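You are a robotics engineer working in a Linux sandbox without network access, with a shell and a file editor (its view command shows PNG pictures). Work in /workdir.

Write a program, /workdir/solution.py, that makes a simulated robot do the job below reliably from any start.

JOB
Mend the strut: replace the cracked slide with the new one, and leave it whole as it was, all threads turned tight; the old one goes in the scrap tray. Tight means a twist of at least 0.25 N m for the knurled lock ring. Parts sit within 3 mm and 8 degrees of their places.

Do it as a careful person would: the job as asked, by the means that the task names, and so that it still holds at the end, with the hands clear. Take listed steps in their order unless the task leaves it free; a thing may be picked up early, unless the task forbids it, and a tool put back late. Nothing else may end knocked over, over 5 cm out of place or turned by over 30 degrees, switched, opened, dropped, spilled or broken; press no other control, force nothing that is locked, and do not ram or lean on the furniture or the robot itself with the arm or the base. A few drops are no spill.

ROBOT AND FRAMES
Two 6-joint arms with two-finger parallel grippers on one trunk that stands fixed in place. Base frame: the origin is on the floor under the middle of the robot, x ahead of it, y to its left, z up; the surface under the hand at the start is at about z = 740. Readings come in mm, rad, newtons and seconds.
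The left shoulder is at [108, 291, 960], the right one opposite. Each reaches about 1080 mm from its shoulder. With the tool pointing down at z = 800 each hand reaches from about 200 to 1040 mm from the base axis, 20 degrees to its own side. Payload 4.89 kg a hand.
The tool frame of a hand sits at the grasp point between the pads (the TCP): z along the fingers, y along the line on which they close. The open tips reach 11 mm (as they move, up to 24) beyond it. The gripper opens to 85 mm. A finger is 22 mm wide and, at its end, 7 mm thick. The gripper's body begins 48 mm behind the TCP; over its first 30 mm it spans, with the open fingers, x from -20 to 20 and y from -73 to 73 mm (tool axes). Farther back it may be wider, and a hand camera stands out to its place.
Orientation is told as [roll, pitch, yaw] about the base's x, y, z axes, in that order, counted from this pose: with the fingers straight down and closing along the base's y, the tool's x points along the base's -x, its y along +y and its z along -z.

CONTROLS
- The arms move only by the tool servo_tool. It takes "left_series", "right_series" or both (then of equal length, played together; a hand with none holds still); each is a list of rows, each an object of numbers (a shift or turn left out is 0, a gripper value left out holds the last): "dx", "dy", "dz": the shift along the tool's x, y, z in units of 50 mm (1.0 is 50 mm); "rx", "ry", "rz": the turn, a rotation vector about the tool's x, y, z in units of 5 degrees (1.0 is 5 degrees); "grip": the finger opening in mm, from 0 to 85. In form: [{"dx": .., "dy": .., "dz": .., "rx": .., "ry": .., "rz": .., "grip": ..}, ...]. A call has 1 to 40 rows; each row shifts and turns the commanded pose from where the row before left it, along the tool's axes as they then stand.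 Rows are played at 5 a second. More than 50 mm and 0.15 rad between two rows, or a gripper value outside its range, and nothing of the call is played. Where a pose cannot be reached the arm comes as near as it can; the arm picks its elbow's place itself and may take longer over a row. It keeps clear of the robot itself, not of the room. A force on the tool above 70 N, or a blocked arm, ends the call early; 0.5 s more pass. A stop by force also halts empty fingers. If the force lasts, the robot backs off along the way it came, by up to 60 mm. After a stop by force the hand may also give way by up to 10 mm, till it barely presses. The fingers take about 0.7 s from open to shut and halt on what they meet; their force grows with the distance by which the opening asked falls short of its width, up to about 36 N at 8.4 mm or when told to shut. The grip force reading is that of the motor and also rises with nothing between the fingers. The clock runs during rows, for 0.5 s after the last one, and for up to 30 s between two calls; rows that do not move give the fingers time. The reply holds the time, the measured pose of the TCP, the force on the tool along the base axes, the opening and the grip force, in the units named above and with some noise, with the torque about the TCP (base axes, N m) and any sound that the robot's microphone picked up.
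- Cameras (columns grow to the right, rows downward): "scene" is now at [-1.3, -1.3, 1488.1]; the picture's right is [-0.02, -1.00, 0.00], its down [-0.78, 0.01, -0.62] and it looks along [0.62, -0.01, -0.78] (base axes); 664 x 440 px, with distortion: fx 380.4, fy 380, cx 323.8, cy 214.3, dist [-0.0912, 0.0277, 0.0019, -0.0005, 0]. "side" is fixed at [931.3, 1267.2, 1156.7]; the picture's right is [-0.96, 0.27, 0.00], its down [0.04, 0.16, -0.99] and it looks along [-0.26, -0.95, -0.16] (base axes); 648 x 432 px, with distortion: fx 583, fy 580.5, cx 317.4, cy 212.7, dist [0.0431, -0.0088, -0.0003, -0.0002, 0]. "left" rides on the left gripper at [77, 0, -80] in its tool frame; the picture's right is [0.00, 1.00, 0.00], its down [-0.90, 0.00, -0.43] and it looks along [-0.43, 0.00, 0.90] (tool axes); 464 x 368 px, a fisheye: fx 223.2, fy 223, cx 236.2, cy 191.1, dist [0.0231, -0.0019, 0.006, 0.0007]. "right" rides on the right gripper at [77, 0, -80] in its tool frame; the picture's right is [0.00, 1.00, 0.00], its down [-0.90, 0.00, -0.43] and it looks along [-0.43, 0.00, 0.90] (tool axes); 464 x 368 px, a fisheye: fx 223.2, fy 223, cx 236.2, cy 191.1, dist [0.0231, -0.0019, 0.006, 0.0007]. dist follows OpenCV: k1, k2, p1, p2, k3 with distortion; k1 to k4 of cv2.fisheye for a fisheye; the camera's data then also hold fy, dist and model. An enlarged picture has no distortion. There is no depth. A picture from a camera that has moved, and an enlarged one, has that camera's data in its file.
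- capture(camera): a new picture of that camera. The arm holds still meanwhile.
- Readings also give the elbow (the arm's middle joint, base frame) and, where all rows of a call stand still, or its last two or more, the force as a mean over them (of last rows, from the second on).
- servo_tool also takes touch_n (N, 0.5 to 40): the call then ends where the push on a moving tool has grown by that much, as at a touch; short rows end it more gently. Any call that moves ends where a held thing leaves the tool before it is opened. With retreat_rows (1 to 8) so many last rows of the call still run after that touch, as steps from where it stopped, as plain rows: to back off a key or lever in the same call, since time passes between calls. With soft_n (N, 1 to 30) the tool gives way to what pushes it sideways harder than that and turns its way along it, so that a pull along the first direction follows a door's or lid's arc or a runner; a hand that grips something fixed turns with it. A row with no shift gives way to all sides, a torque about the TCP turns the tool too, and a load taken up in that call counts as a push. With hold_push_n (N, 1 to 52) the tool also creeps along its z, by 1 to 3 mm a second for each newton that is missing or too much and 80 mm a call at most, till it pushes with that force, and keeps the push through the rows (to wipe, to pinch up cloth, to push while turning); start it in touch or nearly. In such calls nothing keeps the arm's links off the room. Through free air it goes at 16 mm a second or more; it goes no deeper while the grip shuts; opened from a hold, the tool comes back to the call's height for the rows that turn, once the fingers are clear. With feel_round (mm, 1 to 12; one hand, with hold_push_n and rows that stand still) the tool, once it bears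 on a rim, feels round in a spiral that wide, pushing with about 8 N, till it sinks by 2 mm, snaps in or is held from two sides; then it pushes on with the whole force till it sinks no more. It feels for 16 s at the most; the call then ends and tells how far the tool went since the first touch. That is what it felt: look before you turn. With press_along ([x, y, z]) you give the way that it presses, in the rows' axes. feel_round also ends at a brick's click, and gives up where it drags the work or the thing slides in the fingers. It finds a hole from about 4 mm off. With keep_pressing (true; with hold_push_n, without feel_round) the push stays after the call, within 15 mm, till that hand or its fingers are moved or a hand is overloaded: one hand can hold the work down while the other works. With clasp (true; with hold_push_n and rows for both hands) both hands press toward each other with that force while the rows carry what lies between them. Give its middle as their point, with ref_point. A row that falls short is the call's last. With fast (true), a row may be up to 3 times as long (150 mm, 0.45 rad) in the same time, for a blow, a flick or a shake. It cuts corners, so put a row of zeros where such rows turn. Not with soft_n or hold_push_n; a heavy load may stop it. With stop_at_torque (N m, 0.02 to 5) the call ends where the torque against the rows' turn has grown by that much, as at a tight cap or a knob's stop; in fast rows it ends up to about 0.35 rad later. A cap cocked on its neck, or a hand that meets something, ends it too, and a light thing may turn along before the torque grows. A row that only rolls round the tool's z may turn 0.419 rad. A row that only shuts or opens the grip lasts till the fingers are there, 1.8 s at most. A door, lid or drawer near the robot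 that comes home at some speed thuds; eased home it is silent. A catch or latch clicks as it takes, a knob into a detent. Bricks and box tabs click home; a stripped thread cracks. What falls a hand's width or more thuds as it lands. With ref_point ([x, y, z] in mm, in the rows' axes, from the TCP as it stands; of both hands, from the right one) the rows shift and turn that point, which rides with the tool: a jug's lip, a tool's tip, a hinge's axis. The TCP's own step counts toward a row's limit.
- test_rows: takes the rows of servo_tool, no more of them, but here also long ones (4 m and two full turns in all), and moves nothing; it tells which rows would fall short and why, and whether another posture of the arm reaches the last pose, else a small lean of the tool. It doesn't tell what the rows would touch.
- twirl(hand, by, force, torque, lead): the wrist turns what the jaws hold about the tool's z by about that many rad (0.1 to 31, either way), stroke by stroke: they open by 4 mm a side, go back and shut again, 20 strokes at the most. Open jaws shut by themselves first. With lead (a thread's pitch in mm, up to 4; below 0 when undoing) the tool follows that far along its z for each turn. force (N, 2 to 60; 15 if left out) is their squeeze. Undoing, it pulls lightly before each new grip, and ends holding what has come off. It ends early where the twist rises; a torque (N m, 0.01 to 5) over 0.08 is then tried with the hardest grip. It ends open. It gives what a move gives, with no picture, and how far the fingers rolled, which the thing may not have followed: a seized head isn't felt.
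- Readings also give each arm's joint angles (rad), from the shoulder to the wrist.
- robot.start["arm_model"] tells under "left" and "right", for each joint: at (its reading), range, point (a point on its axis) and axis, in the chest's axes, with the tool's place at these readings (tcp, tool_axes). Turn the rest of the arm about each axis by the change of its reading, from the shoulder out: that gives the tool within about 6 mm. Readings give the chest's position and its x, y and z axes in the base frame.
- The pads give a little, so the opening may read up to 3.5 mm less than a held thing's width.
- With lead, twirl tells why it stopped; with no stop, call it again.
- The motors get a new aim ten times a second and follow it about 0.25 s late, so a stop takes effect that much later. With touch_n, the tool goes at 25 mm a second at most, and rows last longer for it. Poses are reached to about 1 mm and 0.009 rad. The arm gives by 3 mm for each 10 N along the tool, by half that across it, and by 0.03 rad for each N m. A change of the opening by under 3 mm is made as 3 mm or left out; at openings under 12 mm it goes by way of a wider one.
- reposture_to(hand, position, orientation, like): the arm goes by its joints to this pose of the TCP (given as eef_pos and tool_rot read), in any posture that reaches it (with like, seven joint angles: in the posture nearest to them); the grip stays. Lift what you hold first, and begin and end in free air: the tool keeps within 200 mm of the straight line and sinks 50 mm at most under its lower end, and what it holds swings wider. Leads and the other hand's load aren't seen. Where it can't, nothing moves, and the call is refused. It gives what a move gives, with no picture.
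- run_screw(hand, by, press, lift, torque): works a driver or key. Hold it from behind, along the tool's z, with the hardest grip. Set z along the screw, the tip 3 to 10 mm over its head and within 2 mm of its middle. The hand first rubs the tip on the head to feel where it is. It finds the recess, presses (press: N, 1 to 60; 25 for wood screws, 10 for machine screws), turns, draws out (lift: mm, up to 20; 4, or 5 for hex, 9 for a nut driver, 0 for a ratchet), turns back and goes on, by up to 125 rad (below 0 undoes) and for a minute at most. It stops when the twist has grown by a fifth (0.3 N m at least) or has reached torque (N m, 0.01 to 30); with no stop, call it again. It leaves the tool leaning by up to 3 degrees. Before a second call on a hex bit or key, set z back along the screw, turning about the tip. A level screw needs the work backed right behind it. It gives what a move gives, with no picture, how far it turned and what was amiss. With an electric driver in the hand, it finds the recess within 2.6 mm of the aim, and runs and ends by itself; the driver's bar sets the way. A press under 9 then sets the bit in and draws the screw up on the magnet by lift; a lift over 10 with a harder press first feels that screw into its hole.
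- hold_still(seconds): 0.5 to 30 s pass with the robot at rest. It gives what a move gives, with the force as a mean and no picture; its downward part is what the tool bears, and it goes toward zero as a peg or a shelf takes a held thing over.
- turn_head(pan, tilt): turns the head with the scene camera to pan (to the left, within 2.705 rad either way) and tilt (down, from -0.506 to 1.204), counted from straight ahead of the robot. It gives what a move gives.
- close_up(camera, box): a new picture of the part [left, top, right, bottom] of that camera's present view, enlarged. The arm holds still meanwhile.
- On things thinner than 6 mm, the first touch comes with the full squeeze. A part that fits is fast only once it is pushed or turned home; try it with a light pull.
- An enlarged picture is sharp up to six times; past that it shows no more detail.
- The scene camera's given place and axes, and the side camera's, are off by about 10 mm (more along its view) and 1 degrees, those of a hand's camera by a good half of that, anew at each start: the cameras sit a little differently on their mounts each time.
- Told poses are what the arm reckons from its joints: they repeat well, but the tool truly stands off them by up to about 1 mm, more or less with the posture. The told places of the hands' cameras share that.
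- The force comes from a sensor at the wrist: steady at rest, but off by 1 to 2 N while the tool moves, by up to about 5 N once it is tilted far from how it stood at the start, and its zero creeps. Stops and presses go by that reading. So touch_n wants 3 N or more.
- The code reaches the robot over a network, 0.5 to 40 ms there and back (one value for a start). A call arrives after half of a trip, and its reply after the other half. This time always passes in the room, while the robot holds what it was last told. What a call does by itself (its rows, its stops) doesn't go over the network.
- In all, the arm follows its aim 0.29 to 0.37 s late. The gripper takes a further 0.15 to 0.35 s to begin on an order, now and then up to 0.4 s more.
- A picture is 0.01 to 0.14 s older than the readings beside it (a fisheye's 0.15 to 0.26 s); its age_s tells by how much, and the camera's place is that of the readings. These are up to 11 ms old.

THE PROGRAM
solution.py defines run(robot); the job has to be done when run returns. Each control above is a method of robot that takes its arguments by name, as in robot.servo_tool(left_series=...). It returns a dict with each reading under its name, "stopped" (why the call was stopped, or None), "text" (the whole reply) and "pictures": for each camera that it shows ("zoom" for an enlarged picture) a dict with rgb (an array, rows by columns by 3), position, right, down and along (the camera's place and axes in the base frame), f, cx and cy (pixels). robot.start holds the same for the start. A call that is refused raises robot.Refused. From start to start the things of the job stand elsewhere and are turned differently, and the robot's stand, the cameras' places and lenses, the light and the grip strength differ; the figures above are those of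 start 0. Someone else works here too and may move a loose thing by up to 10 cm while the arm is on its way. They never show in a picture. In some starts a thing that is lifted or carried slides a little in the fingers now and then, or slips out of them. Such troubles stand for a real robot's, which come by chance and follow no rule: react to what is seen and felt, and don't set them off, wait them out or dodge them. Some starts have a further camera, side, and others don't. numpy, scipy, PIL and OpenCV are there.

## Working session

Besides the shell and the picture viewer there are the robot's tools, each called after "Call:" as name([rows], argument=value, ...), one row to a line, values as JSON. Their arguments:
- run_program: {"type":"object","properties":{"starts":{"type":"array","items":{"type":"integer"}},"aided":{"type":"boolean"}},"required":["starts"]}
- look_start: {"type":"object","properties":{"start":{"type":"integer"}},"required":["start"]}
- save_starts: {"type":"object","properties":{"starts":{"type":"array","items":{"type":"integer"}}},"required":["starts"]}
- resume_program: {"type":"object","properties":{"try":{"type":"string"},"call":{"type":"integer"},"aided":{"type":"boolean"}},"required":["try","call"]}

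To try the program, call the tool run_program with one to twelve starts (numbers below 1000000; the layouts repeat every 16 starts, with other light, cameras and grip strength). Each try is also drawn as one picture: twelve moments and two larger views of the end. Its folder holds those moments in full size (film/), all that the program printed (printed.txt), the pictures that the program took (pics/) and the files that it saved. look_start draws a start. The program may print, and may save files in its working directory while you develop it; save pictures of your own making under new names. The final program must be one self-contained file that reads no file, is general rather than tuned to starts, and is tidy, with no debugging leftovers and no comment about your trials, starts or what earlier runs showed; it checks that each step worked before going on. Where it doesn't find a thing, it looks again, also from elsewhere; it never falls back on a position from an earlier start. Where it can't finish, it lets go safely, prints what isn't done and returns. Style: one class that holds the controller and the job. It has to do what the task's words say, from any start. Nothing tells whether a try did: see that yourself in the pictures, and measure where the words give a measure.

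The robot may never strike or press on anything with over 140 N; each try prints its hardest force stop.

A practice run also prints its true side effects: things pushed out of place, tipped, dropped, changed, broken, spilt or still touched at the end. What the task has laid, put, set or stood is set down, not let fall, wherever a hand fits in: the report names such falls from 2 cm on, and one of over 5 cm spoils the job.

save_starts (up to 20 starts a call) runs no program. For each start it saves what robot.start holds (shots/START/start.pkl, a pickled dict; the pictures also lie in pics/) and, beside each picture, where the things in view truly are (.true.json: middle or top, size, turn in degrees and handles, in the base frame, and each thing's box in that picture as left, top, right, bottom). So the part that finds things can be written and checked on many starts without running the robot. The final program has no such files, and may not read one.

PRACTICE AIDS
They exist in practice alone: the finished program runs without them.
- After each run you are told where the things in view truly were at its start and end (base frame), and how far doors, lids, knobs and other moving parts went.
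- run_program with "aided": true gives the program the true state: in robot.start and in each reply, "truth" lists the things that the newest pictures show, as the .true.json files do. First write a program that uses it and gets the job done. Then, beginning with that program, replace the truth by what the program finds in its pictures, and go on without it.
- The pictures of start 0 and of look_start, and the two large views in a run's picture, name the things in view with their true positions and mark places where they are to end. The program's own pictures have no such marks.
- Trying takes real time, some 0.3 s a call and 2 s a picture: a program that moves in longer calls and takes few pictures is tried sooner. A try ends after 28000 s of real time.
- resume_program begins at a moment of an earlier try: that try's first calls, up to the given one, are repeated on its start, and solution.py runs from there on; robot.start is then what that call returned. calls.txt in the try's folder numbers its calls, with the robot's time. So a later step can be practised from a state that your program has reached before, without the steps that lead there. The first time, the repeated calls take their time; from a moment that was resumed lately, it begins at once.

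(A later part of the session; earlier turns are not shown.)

```bash
cd /workdir; cat src/e_survey.py src/f_parts.py
```

```text
    # ------------------------------------------------------------ getting to know the bench

    def at(self, *point):
        return apply(self.strut, point)

    def heading(self):
        return yaw_of(self.strut)

    def park_arm(self, hand):
        """Draws an arm back and aside, as far as it stays on the robot's side of the bench."""
        self.use(hand)
        for y in range(275 if self.strut is None else 450, 150, -25):
            place = (345, self.side() * y, 1250)
            if self.strut is None or apply(inv(self.strut), place)[1] > FAR_EDGE + 150:
                break
        self.go(frame(place) @ DOWN, grip=85)

    def find_strut(self):
        """Finds the strut and the leaflet with the head's camera, and chooses the arm."""
        picture = self.robot.start["pictures"]["scene"]
        for pan, tilt in ((0, 0.85), (0.45, 0.8), (-0.45, 0.8), (0, 0.6), (None, None)):
            views = [dict(picture, pose=camera_pose(picture), hand=[], gain=balance(picture["rgb"]))]
            score, pose = sweep(views, PATTERNS["stand"], (700, 0, BENCH), 700, range(0, 360, 5))[0]
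            if score > 0.55:
                break
            if pan is None:
                raise RuntimeError("the strut is not in sight")
            self.park_arm("left")
            self.park_arm("right")
            self.robot.turn_head(pan=pan, tilt=tilt)
            picture = self.robot.capture(camera="scene")["pictures"]["scene"]
        self.strut = self.poses["stand"] = pose
        self.poses["leaflet"] = sweep(views, PATTERNS["leaflet"], pose[:3, 3], 500, range(0, 360, 4))[0][1]
        idle, busy = ("right", "left") if pose[1, 3] > 0 else ("left", "right")
        self.park_arm(idle)
        self.use(busy)
        self.glance()
        self.gain = None

    def fit_strut(self, views, slack):
        """Refines the strut's pose together with the camera's place on its mount."""
        self.strut, mount = refine(views, WHOLE, self.strut, [], [10, 10, 0.7, 0.001, 0.001, 0.05], self.strut, slack,
                                   np.array([6, 6, 6, 0.012, 0.012, 0.012]))
        self.remount(views, mount)
        self.poses.update({name: self.seat(name) for name in ["stand", *STACK]})
        self.poses["pin"] = self.seat("pin") @ SAG

    def remount(self, views, correction):
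        self.mount = self.mount @ correction
        for view in views:
            view["pose"] = view["pose"] @ correction

    def seat(self, name):
        return self.strut @ frame(SEATS[name])

    def survey(self):
        """Measures the strut, calibrates the hand's camera on it, and maps the bench round it."""
        views = [self.look_at(self.at(90, 0, 50), 400, self.heading() + turn) for turn in (90, 0, -90, 180)]
        views = [view for view in views if view]
        if len(views) < 2:
            raise RuntimeError("the arm can't get over the strut")
        rows, seen = [], []
        for view in views:
            _, pose = sweep([view], PATTERNS["stand"], self.at(0, 0, 0), 70, self.heading() + np.arange(-24, 25, 2), cell=2)[0]
            pose, _ = refine([view], WHOLE, pose, [], [5, 5, 5, 0.01, 0.01, 0.05], pose, 4)
            rows.append(np.c_[np.eye(2), -view["pose"][:2, :2]])
            seen.append(pose)
        solution = np.linalg.lstsq(np.vstack(rows), np.concatenate([pose[:2, 3] for pose in seen]), rcond=None)[0]
        self.strut = frame((*solution[:2], BENCH), yaw_of(np.mean(seen, axis=0)))
        self.remount(views, frame((*solution[2:], 0)))
        self.fit_strut(views, 5)
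        wide = [self.look_at(self.at(u, 40, 0), 450, self.heading() + turn) for u, turn in ((380, 0), (-200, -90))]
        wide = views + [view for view in wide if view]
        self.find_furniture("leaflet", wide)
        self.find_furniture("tray", wide)
        near = [self.look_at(self.at(*point), distance, self.heading() + turn, size, pitch)
                for point, distance, turn, size, pitch in (((200, 0, 50), 220, -90, 170, 0), ((10, 0, 90), 230, -90, 200, -20),
                                                           ((10, 0, 90), 230, 0, 200, -5), ((20, 0, 90), 240, 90, 200, 15))]
        near = [view for view in near if view]
        before = self.mount
        self.fit_strut(views + near, 2)
        for view in wide[len(views):]:
            view["pose"] = view["pose"] @ inv(before) @ self.mount
        if edge_scores(near, WHOLE, self.strut, [], STILL, 0.5)[0] < 0.25:
            raise RuntimeError("the strut does not look as expected")
        self.overview = wide
        self.map_mat()

    def find_furniture(self, name, views):
        score, pose = sweep(views, PATTERNS[name], self.at(0, -50, 0), 450, range(0, 360, 3), cell=4)[0]
        if score > 0.5:
            self.poses[name], _ = refine(views, SHAPES[name], pose, self.things(name), [5, 5, 0, 0, 0, 0.05], pose, 4)
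        return score > 0.5

    def map_mat(self):
        """Maps the bench's top, and for each place on it how far the bare mat reaches from there."""
        grid = apply(self.strut, plane_grid((0, 0, 0), MAP, CELL))
        bare = np.nan_to_num(colour_at(self.overview, "mat", grid)).max(0) > 0.6
        bare = np.pad(bare[1:-1, 1:-1], 1).astype(np.uint8)
        self.room = CELL * cv2.distanceTransform(bare, cv2.DIST_L2, 5)
        rim = max(cv2.findContours(bare, cv2.RETR_EXTERNAL, cv2.CHAIN_APPROX_SIMPLE)[0], key=cv2.contourArea)
        self.bench = cv2.erode(cv2.fillConvexPoly(np.zeros_like(bare), cv2.convexHull(rim), 1), np.ones((9, 9)))

    # ------------------------------------------------------------ finding parts

    def middle(self, name):
        return apply(self.poses[name], PARTS[name].middle)

    def on_post(self, name):
        offset = apply(inv(self.strut), self.poses[name][:3, 3])
        return name not in ("tube", "pin") and norm(offset[:2]) < 4 and offset[2] > 45

    def on_strut(self, name):
        return name in self.poses and (self.on_post(name) or norm((self.poses[name] - self.seat(name))[:3, 3]) < 24)

    def match(self, name, views, guesses, shifts, anchor, axes, spread, slack=1.5):
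        """The best (score, pose) of a part near the shifted guesses. spread counts along the axes, at the anchor."""
        body, others = SHAPES[name], self.things(name)
        colour = None if name == "tube" else PARTS[name].colour
        if self.held not in (None, name):
            others.append((SHAPES[self.held], self.tool() @ self.hold))
        rough, fine = [], []
        for guess in guesses:
            scores = edge_scores(views, body, guess, others, shifts, slack, colour)
            rough.append((scores.max(), frame(shifts[scores.argmax()]) @ guess))
        for _, pose in sorted(rough, key=lambda item: -item[0])[:3]:
            pivot = (frame(yaw=yaw_of(pose)) if axes is None else axes).copy()
            pivot[:3, 3] = apply(pose, anchor)
            pose, _ = refine(views, body, pose, others, spread, pivot, slack)
            fine.append((edge_scores(views, body, pose, others, STILL, 0.4, colour)[0], pose))
        return best(fine)

    def match_on_post(self, name, views, pose, yaws, rises):
        """The best (score, pose) of a part on the post: so much higher than the pose, or right on its seat."""
        spread = np.array([0.3, 0.3, 2, 0.004, 0.004, 0 if name in ROUND else 0.1])
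        guesses = [pose @ frame(yaw=yaw) for yaw in ([0] if name in ROUND else yaws)]
        score, pose = self.match(name, views, guesses, np.outer(rises, UP), (0, 0, 0), None, spread, 1)
        rise = (pose - self.seat(name))[2, 3]
        if abs(rise) < 3.5:
            seated = self.match(name, views, [frame(-rise * UP) @ pose], STILL, (0, 0, 0), None, spread * [1, 1, 0.1, 1, 1, 1], 1)
            return best([seated, (score - 0.08, pose)])
        return score, pose

    def match_loose(self, name, views, pose, yaws, reach, tilt=0.015):
        middle = PARTS[name].middle
        guesses = [turned(pose, apply(pose, middle), UP, yaw) for yaw in ([0] if name in ROUND and pose[2, 2] > 0.9 else yaws)]
        shifts = plane_grid((0, 0, 0), reach, max(1.5, reach / 10)).reshape(-1, 3)
        spread = [3, 3, 40 * tilt, tilt, tilt, 0 if len(guesses) == 1 and name in ROUND else 0.1]
        score, pose = self.match(name, views, guesses, shifts, middle, None, spread, max(1.5, reach / 12))
        raised = pose[2, 3] > self.strut[2, 3] + 40
        if name != "tube" or raised and score > SURE:
            return score, pose
        guesses = [pose @ frame(roll=roll) for roll in range(-90, 90, 8)]
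        guesses = [guess if guess[2, 2] > 0 else guess @ frame(roll=180) for guess in guesses]
        shifts = box((-1.5, 0, 1.5), np.arange(-20, 20.5), range(-8, 21, 2) if raised else [0]) @ frame(yaw=yaw_of(pose))[:3, :3].T
        return best([(score - 0.05, pose), self.match(name, views, guesses, shifts, (20, 0, 0), None,
                                                      [2, 2, 0.5 + raised, 0.1, 0.005 + 0.05 * raised, 0.03], 0.8)])

    def sight(self, name, views):
        """Measures a part where it is thought to be. Returns whether it was there, up to the last picture."""
        pose, step = self.poses[name], 400 / PARTS[name].size
        if self.on_post(name):
            pose = frame(self.at(0, 0, 0) * [1, 1, 0] + UP * pose[2, 3], yaw_of(pose))
            score, pose = self.match_on_post(name, views, pose, np.arange(-4, 5) * step, np.arange(-6, 6.5))
        else:
            guesses = [pose, self.seat(name)] if self.on_strut(name) else [pose]
            score, pose = best(self.match_loose(name, views, guess, np.arange(-3, 4) * step, 12) for guess in guesses)
        last = edge_scores(views[-1:], SHAPES[name], pose, self.things(name), STILL, 0.4)[0]
        self.report("last", score, last)
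        there = score > FOUND and last > 0.6 * score
        if there:
            self.poses[name] = pose
        return there

    def close_look(self, name):
        focus, size = close_range(name)
        return self.zoom(apply(self.poses[name], focus), size + 15)

    def close_views(self, point, size, turns=(0, -90, 90, 180)):
        """Two enlarged pictures of a place, from different sides."""
        views = []
        for turn in turns:
            view = self.look_at(point, 130 + 0.7 * size, self.heading() + turn, size) if len(views) < 2 else None
            views += [view] if view else []
        return views

    def hunt(self, name, near):
        """Looks for a part that isn't where it was: on the strut, round a place, and then all over the mat."""
        self.poses.pop(name, None)
        if norm((near - self.seat(name)[:3, 3])[:2]) < 60 and self.found_seated(name):
            return
        tried = []
        for spots in ([near] * 2, [self.at(u, 30, 0) for u in (-200, -200, 100, 100, 400, 400)]):
            views = [self.look_at(np.r_[spot[:2], BENCH], 400, self.heading() - 90 * (k % 2)) for k, spot in enumerate(spots)]
            if self.found_loose(name, [view for view in views if view], near, tried):
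                return
        if not self.found_seated(name):
            raise RuntimeError(f"the {name} can't be found")

    def found_seated(self, name):
        seat, part = self.seat(name), PARTS[name]
        if not all(self.on_strut(other) for other in self.below(name)):
            return False
        views = self.close_views(apply(seat, part.middle) + 10 * UP, part.size + 40)
        if name in ("tube", "pin"):
            score, pose = best(self.match_loose(name, views, frame(rise * UP) @ seat, [0], 20, 0.05) for rise in (0, 8, 16))
        else:
            score, pose = self.match_on_post(name, views, seat, range(0, 360, 6), np.arange(-2, 30))
        if score > FOUND:
            self.poses[name] = pose
        return score > FOUND

    def blobs(self, name, views, near):
        """Poses of the patches on the bench that no known thing accounts for and that may be the part, the likeliest first."""
        part, grid = PARTS[name], apply(self.strut, plane_grid((0, 0, 10), MAP, CELL))
        known = [(UPRIGHTS, self.strut), *self.things("stand", "tray")]
        board = within(SHAPES["stand"], self.strut, grid, 6)
        ground = np.maximum(colour_at(views, "ground", grid, known), board * colour_at(views, "wood", grid, known))
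        strange = cv2.morphologyEx((np.fmax.reduce(ground) < 0.5) * self.bench, cv2.MORPH_OPEN, np.ones((3, 3)))
        strange = cv2.morphologyEx(strange, cv2.MORPH_CLOSE, np.ones((7, 7)))
        colour, found = seen_mean(colour_at(views, part.colour, grid, known)), []
        for rim in cv2.findContours(strange, cv2.RETR_EXTERNAL, cv2.CHAIN_APPROX_NONE)[0]:
            (col, row), sides, angle = cv2.minAreaRect(rim)
            if CELL * min(sides) > 7 and 0.22 < CELL * max(sides) / part.size < 1.15:
                pose = frame(grid[round(row), round(col)] - 10 * UP, self.heading() - angle + 90 * (sides[0] > sides[1]))
                share = colour[cv2.fillPoly(np.zeros_like(strange), [rim], 1) > 0].mean()
                found.append((min(share, 0.4) - norm((pose[:3, 3] - near)[:2]) / 1000, pose))
        return [pose for _, pose in sorted(found, key=lambda item: -item[0])]

    def found_loose(self, name, views, near, tried):
        """Takes a close look at what may be the part in the views. Returns whether it is among them."""
        matches = [(FOUND + 0.05, None)]
        for spot in self.blobs(name, views, near)[:4] if views else []:
            if best(matches)[0] < SURE and all(norm(spot[:3, 3] - other) > 25 for other in tried):
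                tried.append(spot[:3, 3])
                matches.append(self.match_lying(name, self.close_views(spot[:3, 3] + 15 * UP, PARTS[name].size + 50), spot))
        _, pose = best(matches)
        if pose is not None:
            self.poses[name] = pose
        return pose is not None

    def match_lying(self, name, views, spot):
        """The best (score, pose) of a part that lies near the spot in any way."""
        part, spot = PARTS[name], frame(self.floor_at(spot[:3, 3]) * UP) @ spot
        yaws, reach = (np.arange(-8, 9, 2), 36) if name == "tube" else (np.arange(0, 180, 600 / part.size), 21)
        matches = [self.match_loose(name, views, spot @ frame(yaw=yaw) @ resting(name, rest), yaws, reach, 0.04)
                   for rest in part.rests[:1 if name == "tube" else None] for yaw in (0, 180)]
        return max(matches, key=lambda match: match[0] + 0.04 * match[1][2, 2])

    def floor_at(self, point):
        """How high above the mat a thing rests there."""
        return max(SHAPES[name].solids[0].corners[:, 2].max() * within(SHAPES[name], self.poses[name], point)
                   for name in ("stand", "tray") if name in self.poses)

    def below(self, name):
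        """The parts that have to be on the strut before this one."""
        slide = "old slide" if self.on_strut("old slide") else "new slide"
        return [] if "slide" in name else [slide, *STACK[1:STACK.index(name)]]

    def look_in_hand(self):
        """Measures how the part sits between the fingers. Returns the picture."""
        name, tool = self.held, self.tool()
        pose, anchor = tool @ self.hold, apply(inv(self.hold), (0, 0, 15))
        focus, size = close_range(name)
        views = [self.zoom(apply(pose, focus), size)]
        axes, rolls, spread = tool.copy(), [0], np.array([0.6, 0.4, 0.4, 0.004, 0.008, 0.006])
        if name in LENGTHWISE:
            along = pose[:3, LENGTHWISE[name]]
            axes[:3, :3] = Rotation.align_vectors([along, tool[:3, 1]], np.eye(3)[:2])[0].as_matrix()
            anchor = anchor * np.eye(3)[LENGTHWISE[name]]
            rolls, spread[3:5] = range(-18, 19, 6), (0.06, 0.02)
        pinched = apply(pose, anchor)
        guesses = [turned(pose, pinched, axes[:3, 0], roll) for roll in rolls]
        kept, pose = self.match(name, views, guesses, STILL, anchor, axes, spread, 1)
        guesses = [turned(pose, pinched, tool[:3, 1], pitch) for pitch in range(-30, 31, 5)]
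        shifts = box(np.arange(-18, 19, 1.5), [0], np.arange(-27, 22, 1.5)) @ tool[:3, :3].T
        slid, other = self.match(name, views, guesses, shifts, anchor, axes, np.maximum(spread, [3, 0, 3, 0, 0.1, 0]))
        self.report(kept, pose, slid, other)
        if max(kept, slid) < FOUND:
            raise RuntimeError(f"the {name} is not seen where it should be in the hand")
        hold = inv(tool) @ (other if slid > kept + (0.04 if name == "tube" else 0.07) else pose)
        if name == "pin":
            hold = hold @ frame(pitch=np.degrees(untwist(inv(hold) @ self.hold)[4]))
        elif name != "tube":
            hold[1, 3] -= apply(hold, anchor)[1]
        self.hold = hold
        return views

    def report(self, *args):
        pass

    # ------------------------------------------------------------ taking and setting down

    def approachable(self, name, tool, width):
        return (lowest(gripper(round(width)), tool) > self.strut[2, 3] + 0.3
                and all(self.clear(frame(rise * UP) @ tool, width + GAPE, 0.5, [name]) for rise in (0, 20, 40, HOVER)))

    def ranked(self, options, *poses):
        """The grasps that come from above at all these poses, those that suit them best first."""
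        def cost(item):
            k, grasp = item
            return k / len(options) + sum(np.hypot(lean / 40, slant / 10) for lean, slant in tilts[k])

        tilts = [[(angle_between(tool[:3, 2], -UP), abs(angle_between(tool[:3, 1], UP) - 90))
                  for tool in (pose @ grasp.pose for pose in poses)] for grasp in options]
        usable = [(k, grasp) for k, grasp in enumerate(options) if all(lean < LEAN + 27 for lean, _ in tilts[k])]
        return [grasp for _, grasp in sorted(usable, key=cost)]

    def grasp_for(self, name, *poses):
        """A grasp for fitting the part that suits it at all these poses; or None."""
        for grasp in self.ranked(PARTS[name].fitting, poses[-1]):
            if all(self.approachable(name, pose @ grasp.pose, grasp.width) for pose in poses):
                return grasp
        return None

    def fitting_poses(self, name):
        """The poses that decide in which grasp a part can be fitted."""
        before = [self.seat("new slide") @ frame((37, 0, 0)) @ ENTRY] if name == "tube" else []
        return [*before, self.seat(name)]

    def free_spots(self, name, rest):
        """Yields poses on the bare mat from which the part and all others can be taken again, the handiest first."""
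        lying, spot = resting(name, rest), np.r_[PARTS[name].spot, 0]
        feet = dots(SHAPES[name], lying, 60)[:, :3]
        obstacles = [(body, pose, 16) for body, pose in self.things(name)]
        for other in set(MENDED) & set(self.poses) - {name}:
            grasp = None if self.on_strut(other) else self.grasp_for(other, self.poses[other], *self.fitting_poses(other))
            if grasp:
                obstacles.append((gripper(round(grasp.width + GAPE)), self.poses[other] @ grasp.pose, 8))
        options = product(plane_grid(spot, 440, 20).reshape(-1, 3), around(45))
        for place, yaw in sorted(options, key=lambda o: norm(o[0] - spot) + abs(o[1]) / 2.5 + 2 * max(o[0][1] - 160, 0)):
            cells = (np.clip(apply(frame(place, yaw), feet)[:, :2], -MAP, MAP) / CELL + MAP / CELL).round().astype(int)
            if self.room[cells[:, 0], cells[:, 1]].min() >= 20:
                pose = self.strut @ frame(place, yaw) @ lying
                if (all(gap(dots(SHAPES[name], pose, 60), body, where) > margin for body, where, margin in obstacles)
                        and (rest != PARTS[name].rests[0] or self.grasp_for(name, pose))):
                    yield pose

    def take(self, name, grasp):
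        """Takes the part after a last look from above it; returns False if that shows that the grasp won't do."""
        part, planned = PARTS[name], self.poses[name]
        hover = frame(HOVER * UP) @ planned @ grasp.pose
        self.grip(min(grasp.width + GAPE, 85))
        self.travel(self.beside(hover))
        views = [self.zoom(self.middle(name), part.size + 20)]
        self.travel(hover)
        views.append(self.close_look(name))
        if not self.sight(name, views):
            self.hunt(name, apply(planned, part.middle))
        change = untwist(inv(planned) @ self.poses[name])
        tool = self.poses[name] @ grasp.pose
        if norm(change[:3]) > 8 or norm(change[3:]) > 0.45 or not self.approachable(name, tool, grasp.width):
            return False
        self.force_zero = self.read("ft_force")
        self.go(frame(35 * UP) @ tool, 15, rest=0)
        if self.ease(tool, 6, 5) > 2:
            raise RuntimeError(f"something is in the way at the {name}")
        self.play([])
        self.hold = inv(self.tool()) @ self.poses[name]
        self.grip(0)
        if not -4 < self.width() - grasp.width < 2.5:
            raise RuntimeError(f"the fingers have missed the {name}")
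        self.held, self.held_width = name, self.width()
        self.hold[1, 3] -= (self.hold @ grasp.pose)[1, 3]
        return True

    def beside(self, tool):
        options = [frame(rise * UP) @ tool @ frame((0, y, 0)) for rise in (15, 60) for y in (-60, 60)]
        return next((pose for pose in options if self.clear(pose, self.width(), 12)), tool)

    def stage(self, tool):
        """Where a part that the hand holds over the post gets down to the mat by the shortest way; or None."""
        height = lowest(SHAPES[self.held], tool @ self.hold) - self.strut[2, 3]
        for reach, bearing in product((65, 85, 105), BEARINGS) if height > 120 else ():
            aside = (self.strut @ frame(yaw=bearing))[:3, 0] * reach
            column = [frame(aside - drop * UP) @ tool for drop in np.linspace(height - 42, 0, 8)]
            if all(self.clear(pose, self.width(), 7, load=(SHAPES[self.held], self.hold)) for pose in column):
                return column[0]
        return None

    def bring(self, pose):
        """Carries the held part to a pose, keeping it low, and measures how it sits in the hand. Returns that picture."""
        goal = pose @ inv(self.hold)
        stages = [self.stage(self.aim), self.stage(goal)] if norm((goal - self.aim)[:2, 3]) > 80 else []
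        for stop in [*[stage for stage in stages if stage is not None], goal]:
            self.travel(stop)
            self.check_grip()
        views = self.look_in_hand()
        self.force_zero = self.read("ft_force")
        return views

    def lower(self, pose, force=3):
        """Lowers the held part till it rests. Returns how far above the pose that is."""
        tool = pose @ inv(self.hold)
        if self.ease(frame(6 * UP) @ tool, 2 * force, 5) < 2:
            self.ease(frame(-4 * UP) @ tool, force, 1)
        return self.tool()[2, 3] - tool[2, 3]

    def release(self):
        """Lets go of the part and draws back."""
        if self.held:
            self.poses[self.held] = self.tool() @ self.hold
        self.grip(min(self.width() + GAPE, 85))
        self.held = None
        self.shift(HOVER * UP, 15)

    def set_down(self, goals):
        """Sets the held part down at the first of the poses that suits the hand and proves to be free."""
        name, taken = self.held, []

        def tool_for(goal):
            tool = placing(name, goal, self.hold, self.width())
            return tool if self.approachable(name, tool, self.width()) else None

        for goal in goals:
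            if len(taken) == 4:
                break
            for slack in (3, 8):
                if any(norm((goal - other)[:3, 3]) < 50 for other in taken) or tool_for(goal) is None:
                    break
                self.bring(frame(35 * UP) @ tool_for(goal) @ self.hold)
                tool = tool_for(goal)
                if tool is not None:
                    self.go(frame(30 * UP) @ tool, 10, rest=1)
                    if self.lower(tool @ self.hold) < slack:
                        self.release()
                        if name != "tube":
                            self.poses[name] = goal
                        return
                    self.go(frame(40 * UP) @ tool, 10)
            else:
                taken.append(goal)
        raise RuntimeError(f"there is no place to set the {name} down")

    def park(self):
        self.set_down(self.free_spots(self.held, PARTS[self.held].rests[0]))

    def roll_tube(self):
        """Rolls the tube under the shut fingertips, so that its tongue stands upright. Returns False if they can't get at it."""
        pose = self.poses["tube"]
        roll = np.clip(np.arctan2(pose[2, 1], pose[2, 2]), -1, 1)
        across = frame(yaw=yaw_of(pose))[:3, 1] * 24 * roll
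        top = apply(pose, (70, 0, 0)) + (11 + finger_reach(0)) * UP - across / 4
        for yaw in (90, -90, 0, 180):
            tool = frame(top, yaw_of(pose) + yaw) @ DOWN
            if abs(roll) > 0.2 and all(self.clear(frame(by) @ tool, 0, 4, ["tube"]) for by in (HOVER * UP, 0 * UP, across)):
                self.grip(0)
                self.travel(frame(20 * UP) @ tool)
                self.force_zero = self.read("ft_force")
                self.ease(frame(-4 * UP) @ tool, 3, 1.5)
                self.play([], rest=3, hold_push_n=6)
                self.shift(across, 1.2, hold_push_n=6)
                self.shift(30 * UP, 3)
                self.grip(50)
                self.poses["tube"] = frame(across / 2) @ pose @ frame(roll=-np.degrees(roll))
                self.review(["tube"])
                return True
        return False

    def rearrange(self, name):
        """Takes a part that lies awkwardly and sets it down the right way up, or nearer to that."""
        part, pose = PARTS[name], self.poses[name]
        if name == "tube" and self.middle(name)[2] < self.strut[2, 3] + 17 and self.roll_tube():
            return
        present = np.argmax([resting(name, rest)[2, :3] @ pose[2, :3] for rest in part.rests])
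        for rest in part.rests[:present + 1]:
            spots = list(islice(self.free_spots(name, rest), 80))
            for grasp in self.ranked(part.loose, pose, *[resting(name, rest)] * (name != "tube")):
                tool, hold = pose @ grasp.pose, inv(grasp.pose)
                if (self.approachable(name, tool, grasp.width)
                        and gap(dots(SHAPES[name], pose), gripper(round(grasp.width + GAPE)), tool) > 2
                        and any(self.approachable(name, placing(name, spot, hold, grasp.width), grasp.width) for spot in spots)):
                    if self.take(name, grasp):
                        self.shift(35 * UP, 10)
                        self.set_down(spots)
                    return
        raise RuntimeError(f"the {name} lies where the fingers can't take it")
```

```bash
cd /workdir; cat src/g_job.py src/h_run.py dev/dev.py dev/x3.py dev/x4.py dev/lg.sh dev/resume.py
```

```text
    # ------------------------------------------------------------ the ring's thread

    def stroke_range(self):
        """The yaws between which the hand can turn over the post, the clockwise end first."""
        def free(yaw):
            return self.clear(self.over_ring(yaw), 50, 2, ["ring", "collar"])

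        yaws = np.degrees(np.arctan2(*(self.at(0, 0, 0) - self.shoulder())[1::-1])) + np.arange(-130, 131, 10)
        runs = [list(run) for usable, run in groupby(yaws, free) if usable]
        longest = max(runs, key=len, default=[])
        if len(longest) < 4:
            raise RuntimeError("the hand has no room to turn the ring")
        return longest[0], longest[-1]

    def over_ring(self, yaw, rise=0):
        return frame(self.at(0, 0, 147 + rise), yaw) @ DOWN

    def regrip_ring(self, yaw, rise=0):
        """Lets go of the ring and takes it again at that yaw. Returns the twist that the wrist reads without load."""
        self.held = None
        self.grip(50)
        self.spin(self.over_ring(yaw, rise), 0.4)
        self.force_zero, zero = self.read("ft_force"), self.read("ft_torque")[2]
        self.grip(0)
        if abs(self.width() - 38) > 4:
            raise RuntimeError("the fingers have missed the ring")
        return zero

    def unscrew(self):
        """Turns the ring until it comes off its thread at a light pull."""
        low, high = self.stroke_range()
        rise, lead = self.poses["ring"][2, 3] - self.seat("ring")[2, 3], PITCH * (high - low) / 360
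        rise = rise * (rise > 2)
        for _ in range(int(8 * 360 / (high - low))):
            self.regrip_ring(low)
            gain = min(lead, max(THREAD - rise, 0))
            self.spin(self.over_ring(high, gain), 0.3)
            rise += gain
            if gain < lead:
                if self.ease(self.eased_off(self.over_ring(high, gain + 10), UP), 11, 1.5) < 4:
                    self.held, self.held_width = "ring", self.width()
                    self.hold = inv(self.over_ring(0, gain)) @ frame(self.at(*SEATS["ring"]) + rise * UP)
                    self.feed(14 * UP, (12, 20), 5, 3)
                    self.spin(self.over_ring(np.clip(self.heading(), low, high), gain + 24), 0.3)
                    self.poses["ring"] = self.tool() @ self.hold
                    return
                self.go(self.over_ring(high, gain))
        raise RuntimeError("the ring does not come off its thread")

    def tighten(self):
        """Runs the ring down its thread and turns it tight."""
        low, high = self.stroke_range()
        rise, lead = self.poses["ring"][2, 3] - self.seat("ring")[2, 3], PITCH * (high - low) / 360
        self.grip(50)
        self.travel(self.over_ring(high, HOVER))
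        self.go(self.over_ring(high, rise), 10)
        for _ in range(int(8 * 360 / (high - low))):
            self.regrip_ring(high, rise)
            rise = max(rise - lead, 0)
            self.go(self.over_ring(high, rise - 0.5), rest=0)
            if self.spin(self.over_ring(low, rise - 0.5), 0.25 if rise > 1.5 else 0.12, stop_at_torque=0.12):
                if self.twist_home(self.regrip_ring(high)) >= TIGHT:
                    self.release()
                    self.poses["ring"] = self.seat("ring")
                    self.fast.add("ring")
                    return
        raise RuntimeError("the ring does not get tight")

    def twist_home(self, zero):
        """Turns on in small steps while the twist grows. Returns the greatest twist."""
        twists = [0]
        while max(twists) < 1.25 * TIGHT and len(twists) < 16 and len(twists) - np.argmax(twists) < 5:
            self.play([self.aim @ frame(yaw=2), self.aim @ frame(yaw=4)], rest=2)
            twists.append(self.read("ft_torque")[2] - zero)
        self.report("twists", twists)
        return max(twists)

    # ------------------------------------------------------------ taking apart

    def draw_off(self, name):
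        """Draws the held part clear of the strut."""
        self.fast.discard(name)
        if name == "ring" and self.poses[name][2, 3] < self.seat(name)[2, 3] + THREAD + 3:
            self.unscrew()
        if name == "cap":
            self.shift(12 * UP, 2, rest=1)
        clear = {"pin": (0, 32, 0), "tube": (0, 0, 40)}.get(name, (0, 0, POST_TOP + 18 - SEATS[name][2]))
        by = apply(self.seat(name), clear) - (self.tool() @ self.hold)[:3, 3]
        way = self.strut[:3, 1] if name == "pin" else UP
        if by @ way > 3 and not self.feed(way * (by @ way), (12, 20, 30, 40), 5, 3):
            raise RuntimeError(f"the {name} is stuck")
        self.check_grip()

    def fetch(self, name, *goals):
        """Takes the part from wherever it is, in a grasp that also suits the goals."""
        if name not in self.poses:
            self.hunt(name, self.at(0, 0, 0))
        for _ in range(8):
            grasp = self.grasp_for(name, self.poses[name], *goals) if self.poses[name][2, 2] > 0.9 else None
            if grasp is None:
                self.rearrange(name)
            elif self.take(name, grasp):
                if self.on_strut(name):
                    return self.draw_off(name)
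                self.shift(40 * UP, 10, rest=1)
                return self.check_grip()
        raise RuntimeError(f"the {name} can't be brought into a good grasp")

    def remove(self, name):
        if self.on_strut(name) or name not in self.poses or norm(self.middle(name)[:2] - self.at(60, 0, 0)[:2]) < 60:
            self.fetch(name)
            self.park()

    def sight_tray(self):
        """Measures the tray from above; where it isn't seen, looks along the whole mat."""
        spots = [self.poses["tray"][:3, 3]] if "tray" in self.poses else []
        for spot in [*spots, *[self.at(u, 30, 0) for u in (-250, 100, 400)]]:
            view = self.look_at(spot, 330, self.heading() - 90) or self.look_at(spot, 330, self.heading())
            if view and self.find_furniture("tray", [view]):
                return
        raise RuntimeError("the scrap tray can't be found")

    def in_tray(self, name):
        return {name, "tray"} <= set(self.poses) and all(abs(apply(inv(self.poses["tray"]), self.middle(name))) < [60, 45, 32])

    def scrap(self, name):
        """Sets the old slide down in the scrap tray."""
        self.fetch(name)
        self.sight_tray()
        self.check_grip()
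        lying = resting(name, PARTS[name].rests[0])
        self.set_down([frame(apply(self.poses["tray"], (x, 0, 4)), self.heading() + yaw) @ lying
                       for x in (0, -15, 15) for yaw in around(30)])
        self.inspect(name)
        self.sight_tray()
        if not self.in_tray(name):
            raise RuntimeError("the old slide is not in the tray")

    # ------------------------------------------------------------ putting together

    def require_clear(self, name, pose):
        if not self.approachable(name, pose @ inv(self.hold), self.width()):
            raise RuntimeError(f"the {name} has slid too far in the fingers")

    def slip_on(self, name):
        """Slips the held part over the post and down to its seat."""
        seat = frame(UP * UNFAST.get(name, 0)) @ self.seat(name)
        over = frame(UP * (self.at(0, 0, POST_TOP) - seat[:3, 3])[2]) @ seat
        for _ in range(3):
            self.bring(frame(20 * UP) @ over)
            self.require_clear(name, seat)
            self.go(frame(5 * UP) @ over @ inv(self.hold), 5, rest=1)
            if self.feed(-15 * UP, (7, 7) if name == "new slide" else (8, 13, 18), 1.5, 3):
                home = (seat @ inv(self.hold))[2, 3]
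                if self.feed(UP * min(home + 6 - self.aim[2, 3], -1), (6, 8, 8, 10), 5, 3):
                    self.feed(UP * (home - 4 - self.aim[2, 3]), (3, 5, 8), 1, 6)
                    return self.release()
            self.poses[name] = over @ frame((0, 0, 10))
            self.draw_off(name)
        raise RuntimeError(f"the {name} does not go down the post")

    def press_cap(self):
        """Presses on the cap with the shut fingertips, ever harder till it snaps home."""
        top = self.seat("cap") @ frame((0, 0, 54 + finger_reach(0)))
        tools = [top @ frame(yaw=yaw) @ DOWN for yaw in around(30)]
        tool = next((tool for tool in tools if self.clear(tool, 0, 2, ["cap"])), tools[0])
        self.travel(frame(30 * UP) @ tool)
        self.grip(0)
        self.force_zero = self.read("ft_force")
        self.ease(tool, 4, 2)
        for force in (15, 22, 30, 40, 51):
            if "cap" not in self.fast and self.tool()[2, 3] > tool[2, 3] - 6:
                self.play([], rest=5, hold_push_n=force)
        self.shift(UP * (tool[2, 3] + 40 - self.aim[2, 3]), 5)
        self.grip(44)

    def sight_fork(self, views):
        """The slide's pose as it shows in the same picture as the part that has to go into its fork."""
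        pose = frame(self.at(*SEATS["new slide"]), yaw_of(self.poses["new slide"]))
        pose[:2, 3] = self.poses["new slide"][:2, 3]
        score, seen = self.match("new slide", views, [pose @ frame(yaw=yaw) for yaw in range(-12, 13, 2)],
                                 plane_grid((0, 0, 0), 1, 1).reshape(-1, 3), (0, 0, 0), None, [0.3, 0.5, 0.2, 0.002, 0.002, 0.02], 0.7)
        self.report("fork", score, seen)
        self.poses["new slide"] = seen if score > FOUND else pose
        return self.poses["new slide"]

    def lay_tube(self):
        """Slides the tube's tongue into the fork from its open end, and then lowers the tube into the cradle."""
        for aside in (0, 0.5, -0.5, 0, 1, -1, 0.5, -0.5, 1.6, -1.6):
            views = self.bring(self.poses["new slide"] @ frame((35, 0, 0)) @ ENTRY)
            self.require_clear("tube", self.seat("tube"))
            fork = self.sight_fork(views) @ frame((0, aside, 0))
            outside, inside = (fork @ frame((back, 0, 0)) @ ENTRY @ inv(self.hold) for back in (31, 0))
            self.go(outside, 3)
            if self.ease(inside, 4, 1.5) < 4:
                seat = frame(fork[:3, 3], self.heading()) @ frame((30, 0, 16))
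                short = seat @ frame((-1, 0, 0))
                self.go(frame(14 * UP) @ short @ inv(self.hold), 1, turn=0.015, rest=1)
                height = self.lower(short)
                if height < 8:
                    self.go(frame((height + 0.5) * UP) @ seat @ inv(self.hold), 1, rest=1)
                    return self.release()
                self.shift(25 * UP, 4, rest=1)
            self.go(outside, 4, rest=1)
        raise RuntimeError("the tube does not go into the fork")

    def push_pin(self):
        """Pushes the pin through the fork and the tongue, up to its flange."""
        for u, z in ((0, 0), (0, 0), (0, 0.9), (0, -0.9), (0.9, 0), (-0.9, 0)):
            views = self.bring(self.poses["new slide"] @ frame((30, 32, 16)))
            self.require_clear("pin", self.seat("pin"))
            goal = self.sight_fork(views) @ frame((30 + u, -2, 16 + z)) @ inv(self.hold)
            way = -self.strut[:3, 1]
            self.go(frame(-29 * way) @ goal, 3)
            if self.feed(29 * way, (7, 10, 10, 10), 1.5, 3.5):
                return self.release()
            self.go(frame(-34 * way) @ goal, 4, rest=1)
        raise RuntimeError("the pin does not go through its holes")

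    def inspect(self, name):
        """Looks at a part that has just been let go."""
        views = [self.close_look(name)]
        self.travel(self.beside(self.aim))
        views.append(self.zoom(self.middle(name), PARTS[name].size + 20))
        if not self.sight(name, views):
            self.hunt(name, self.middle(name))

    def sits_right(self, name, rise=0):
        if name not in self.poses:
            return False
        offset = inv(self.seat(name)) @ self.poses[name]
        axis = {"pin": 1, "spacer": 2, "ring": 2}.get(name, 0)
        turn = angle_between(offset[:3, axis], np.eye(3)[axis])
        turn = min(turn, 180 - turn) if name == "cap" else turn
        return norm(offset[:3, 3] - rise * UP) < 2.6 and turn < {"pin": 6, "tube": 2}.get(name, 4)

    def install(self, name):
        """Puts the part in its place on the strut, makes it fast and checks that it sits right."""
        rises = np.arange(UNFAST.get(name, 0) + 1)
        if not any(self.sits_right(name, rise) for rise in rises):
            self.fetch(name, *self.fitting_poses(name))
            if name == "tube":
                self.lay_tube()
            elif name == "pin":
                self.push_pin()
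            else:
                self.slip_on(name)
            self.inspect(name)
        if name in UNFAST and name not in self.fast and any(self.sits_right(name, rise) for rise in rises):
            if name == "ring":
                self.tighten()
            else:
                self.press_cap()
            self.inspect(name)
        if not self.done(name):
            raise RuntimeError(f"the {name} does not sit right")

    def done(self, name):
        if name == "old slide":
            return self.in_tray(name)
        return self.sits_right(name) and (name in self.fast or name not in UNFAST)

    # ------------------------------------------------------------ the job

    def recover(self):
        """After a step has failed: leaves the hand empty and above the work, and finds what it held."""
        name, self.held = self.held, None
        self.play([], grip=0 if name else None)
        if name and self.width() > self.held_width - 5:
            self.held, self.poses[name] = name, self.tool() @ self.hold
            if self.on_strut(name):
                self.draw_off(name)
            return self.park()
        place = self.tool()[:3, 3]
        self.grip(min(max(self.width() + GAPE, 40), 85))
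        self.shift(np.clip(self.at(0, 0, 230)[2] - place[2], 0, HOVER) * UP, 15)
        if name:
            self.hunt(name, place)

    def next_step(self):
        """The next (action, part), by how things are known to stand; None once all is done."""
        wrong = self.left_undone()
        if not wrong:
            return None
        name = wrong[0]
        if name == "old slide" and name in self.poses and not self.on_strut(name):
            return self.scrap, name
        over = STACK[1:] if "slide" in name else STACK[STACK.index(name) + 1:]
        over = [other for other in over if self.on_strut(other)]
        if over:
            return self.remove, over[-1]
        return self.scrap if name == "old slide" else self.install, name

    def attempt(self, action, name):
        """Does a step, and recovers from what goes wrong in it."""
        for step in (lambda: action(name), self.recover, self.recover, self.let_go):
            try:
                return step()
            except (RuntimeError, self.robot.Refused) as trouble:
                print(f"{name}: {trouble}")
        raise RuntimeError(f"no way to go on with the {name}")

    def review(self, names):
        """Measures once more the parts that later steps may have shifted."""
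        for name in names:
            if not self.sight(name, self.close_views(self.middle(name), PARTS[name].size + 20)):
                self.hunt(name, self.middle(name))

    def work(self):
        self.find_strut()
        self.survey()
        if not self.found_loose("new slide", self.overview, self.at(300, 0, 0), []):
            self.hunt("new slide", self.at(300, 0, 0))
        self.mend()

    def mend(self):
        """Works step by step until all is done, and still is so at a last look."""
        tries = Counter()
        while step := self.next_step():
            tries[step] += 1
            if tries[step] > 8:
                raise RuntimeError(f"too many tries with the {step[1]}")
            self.attempt(*step)
            if not self.next_step():
                self.review(("collar", "pin", "old slide"))

    def let_go(self):
        """Puts down by feel what the hand may still hold, on a free spot if it gets there, and lifts the hand clear."""
        name = self.held
        if name:
            spots = islice(self.free_spots(name, PARTS[name].rests[0]), 20)
            routes = (self.route(frame(45 * UP) @ placing(name, spot, self.hold, self.width())) for spot in spots)
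            poses = next(filter(None, routes), [])
            self.held = None
            self.poses.pop(name, None)
            self.play(poses)
            self.force_zero = self.read("ft_force")
            self.ease(frame(UP * (BENCH - self.aim[2, 3])) @ self.aim, 4, 2)
        self.release()

    def left_undone(self):
        return [name for name in ["old slide", *MENDED] if self.strut is None or not self.done(name)]


def run(robot):
    mender = Mender(robot)
    try:
        mender.work()
        print("The strut is mended, and the old slide is in the scrap tray.")
    except (RuntimeError, robot.Refused) as trouble:
        print(f"Stopped: {trouble}. Not in place: {', '.join(mender.left_undone())}.")
        mender.let_go()


# ================= dev helpers
import pickle, time, builtins, traceback
LOG=None
def print(*a,**k): builtins.print(*a,**k,file=LOG,flush=True)
np.set_printoptions(precision=2,suppress=True,linewidth=200)
TN={'old slide':'cracked slide','new slide':'new slide','tube':'brace tube','pin':'brace pin','spacer':'spacer sleeve','collar':'strap collar','ring':'knurled lock ring','cap':'eye cap','tray':'scrap tray','leaflet':'strut leaflet'}
def ypr(T): return Rotation.from_matrix(T[:3,:3]).as_euler('xyz',degrees=True)[::-1].round(1)
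class Dev(Mender):
    def __init__(s,robot):
        super().__init__(robot); s.views=[]; s.T={}; s.tag=''; s.note(robot.start)
        for f in ('capture','close_up'):
            def wrap(g):
                def h(**k):
                    r=g(**k); s.note(r); return r
                return h
            try: setattr(robot,f,wrap(getattr(robot,f)))
            except Exception as e: print('nowrap',e)
    def note(s,r):
        for t in r.get('truth',[]) or []:
            if 'centre' in t: s.T[t['name']]=t
    def view(s,picture):
        v=super().view(picture)
        s.views.append(dict(picture,tool=s.tool(),width=s.width(),tag=s.tag,mount=s.mount,gain=s.gain,poses=dict(s.poses),held=s.held,hold=s.hold,truth=dict(s.T),strut=s.strut))
        return v
    def truth(s,*names):
        for n in names:
            t=s.T.get(TN[n])
            if t: print('   T',n,apply(inv(s.strut),t['centre']).round(1),round((t['yaw']-s.heading())%360-180,1),t['tilt'])
    def rel(s,T):
        t=inv(s.strut)@T; return f'{t[:3,3].round(1)} {ypr(t)}'
    def log(s,tag):
        r=s.reading
        extra=[l for l in r['text'].split('\n') if not l.startswith(('t:','left','right','chest','head','truth','stops so'))]
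        print(f"{r['t']:.1f} {tag}: p",s.rel(s.tool()@DOWN) if s.strut is not None else '','F',((s.strut[:3,:3].T if s.strut is not None else np.eye(3))@s.read('ft_force')).round(1),'Mz',s.read('ft_torque')[2],'w',s.width(),' | '.join(x[:70] for x in extra))
    def save(s): pickle.dump(s.views,open('views.pkl','wb'))
    def report(s,*a):
        if (isinstance(a[0],str) and a[0]=='last'):
            if a[2]<0.75*a[1]: print(f'    last {a[1]:.2f} {a[2]:.2f}')
        elif isinstance(a[0],str): print('   ',*[s.rel(x) if getattr(x,'shape',0)==(4,4) else np.round(x,2) if not isinstance(x,str) else x for x in a])
        else:
            P=s.tool()@s.hold; f=lambda Q:(lambda d:np.r_[d[:3],np.degrees(d[3:])].round(1))(untwist(inv(s.tool()@frame((0,0,15)))@Q@inv(P)@s.tool()@frame((0,0,15))))
            print(f'    inhand {s.held} kept {a[0]:.2f} {f(a[1])} slid {a[2]:.2f} {f(a[3])} d {a[2]-a[0]:.2f}')
    def match_on_post(s,n,*a):
        r=super().match_on_post(n,*a); print(f'    post {n} {r[0]:.2f} {s.rel(r[1])}',s.err(n,r[1])); return r
    def match_loose(s,n,*a):
        r=super().match_loose(n,*a); print(f'    loose {n} {r[0]:.2f} {s.rel(r[1])}',s.err(n,r[1])); return r
    def err(s,n,P):
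        t=s.T.get(TN[n]); c={'tube':(94,0,0),'pin':(0,10.7,0),'collar':(-10.3,0,7),'cap':(0,0,27),'old slide':(13.7,0,15),'new slide':(13.7,0,15)}.get(n,PARTS[n].middle)
        if not t: return ''
        return f"err {(s.strut[:3,:3].T@(apply(P,c)-t['centre'])).round(1)} {(yaw_of(P)-t['yaw'])%360-180:.0f} tilt {t['tilt']}"
    def recover(s):
        s.log('  RECOVER held %s'%s.held); return super().recover()
    def ease(s,goal,force,step):
        r=super().ease(goal,force,step)
        if r>1.5: s.log(f'  ease f{force} short {r:.1f}')
        return r
    def attempt(s,step,name):
        print(f"== {s.reading['t']:.0f}s {step.__name__} {name}"); s.tag=step.__name__+' '+name
        s.states.append(dict(t=s.reading['t'],step=s.tag,hand=s.hand,strut=s.strut,mount=s.mount,gain=s.gain,lens=dict(s.lens,rgb=np.zeros(s.lens['rgb'].shape,np.uint8)),poses=dict(s.poses),room=s.room.astype(np.uint8),bench=s.bench,aim=s.aim,fast=set(s.fast))); pickle.dump(s.states,open('states.pkl','wb'))
        try: return super().attempt(step,name)
        finally: s.save()
    states=[]
    def restore(s,blob):
        import zlib,base64
        d=pickle.loads(zlib.decompress(base64.b64decode(blob))); d.pop('t'); d.pop('step'); s.__dict__.update(d)
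        if s.room.shape[0]==201:
            r=np.zeros((449,449),np.uint8); r[24:425,24:425]=cv2.resize(s.room,(401,401)); s.room=r
            rim=max(cv2.findContours((r>0).astype(np.uint8),cv2.RETR_EXTERNAL,cv2.CHAIN_APPROX_SIMPLE)[0],key=cv2.contourArea)
            s.bench=cv2.erode(cv2.fillConvexPoly(np.zeros_like(r),cv2.convexHull(rim),1),np.ones((9,9)))
    def play(s,*a,**k):
        try: r=super().play(*a,**k)
        except RuntimeError: s.log('  play LOST '); raise
        t=s.reading['text']
        if 'heard' in t or (r and ('touch_n' not in k or 'touch' not in r)): s.log('  play '+str(r)[:110])
        return r

def guarded(m,f):
    global LOG; LOG=open('log.txt','w'); t0=time.process_time()
    try: f()
    except Exception as e: print(traceback.format_exc()); builtins.print('FAILED',repr(e)[:100])
    m.save(); print('cpu',time.process_time()-t0,'t',m.reading['t'])
def run(robot):
    m=Dev(robot); guarded(m,m.work)
def run(robot):
    m=Dev(robot); m.restore(BLOB); guarded(m,m.mend)
#!/bin/bash
# short log: only notable lines
grep -v '^  File\|^    [a-z]*\.\|Traceback\|^ *[~^]*$' runs/$1/log.txt | awk '
/^    (loose|post) / { split($0,a," "); sc=0; for(i=1;i<=NF;i++) if($i ~ /^[01]\.[0-9][0-9]$/){sc=$i;break}; if(sc>=0.45 || sc<0.25) next }
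/^    inhand/ { if($NF<0.05 && $4>0.45 || $NF<0.05 && $5>0.45) next }
/ease f3 short [345]\./ {next}
/^    fork 0\.[5-9]/ {next}
/^== / {printf "%s; ", substr($0,4); nl=1; next}
{ if(nl) print ""; nl=0; print substr($0,1,'${2:-140}') }'
echo
# usage: python3 dev/resume.py RUN "step name"  -> writes dev/state.py (BLOB), prints call number
import sys,pickle,zlib,base64,re
S=pickle.load(open(f'/workdir/runs/{sys.argv[1]}/states.pkl','rb')); d=[x for x in S if x['step']==sys.argv[2]][int(sys.argv[3]) if len(sys.argv)>3 else 0]
open('/workdir/dev/state.py','w').write('BLOB=%r\n'%base64.b64encode(zlib.compress(pickle.dumps(d,4))).decode())
L=open(f'/workdir/runs/{sys.argv[1]}/calls.txt').read().split('\n')
print(d['t'],[l[:60] for l in L if any(abs(float(x)-d['t'])<0.11 for x in re.findall(r'(\d+\.\d+) s',l))])
```

```bash
cd /workdir; ls runs | tail -20; ls runs/029_start10; cat runs/029_start10/printed.txt | head; head -5 runs/029_start10/calls.txt; grep -n -i "force\|stop" runs/029_start10/calls.txt | head -40
```

```text
023_start2
023_start3
023_start5
023_start6
024_start3
025_start3
026_start1
026_start2
026_start5
026_start6
027_start6
028_start6
029_start1
029_start10
029_start2
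029_start4
029_start7
029_start8
030_start10
031_start10
calls.txt
film
film.png
log.txt
pics
printed.txt
solution.py
states.pkl
views.pkl
FAILED RuntimeError('no way to go on with the new slide')
1 3.7 s servo_tool
2 3.7 s capture
3 7.9 s servo_tool
4 7.9 s capture
5 12.1 s servo_tool
```

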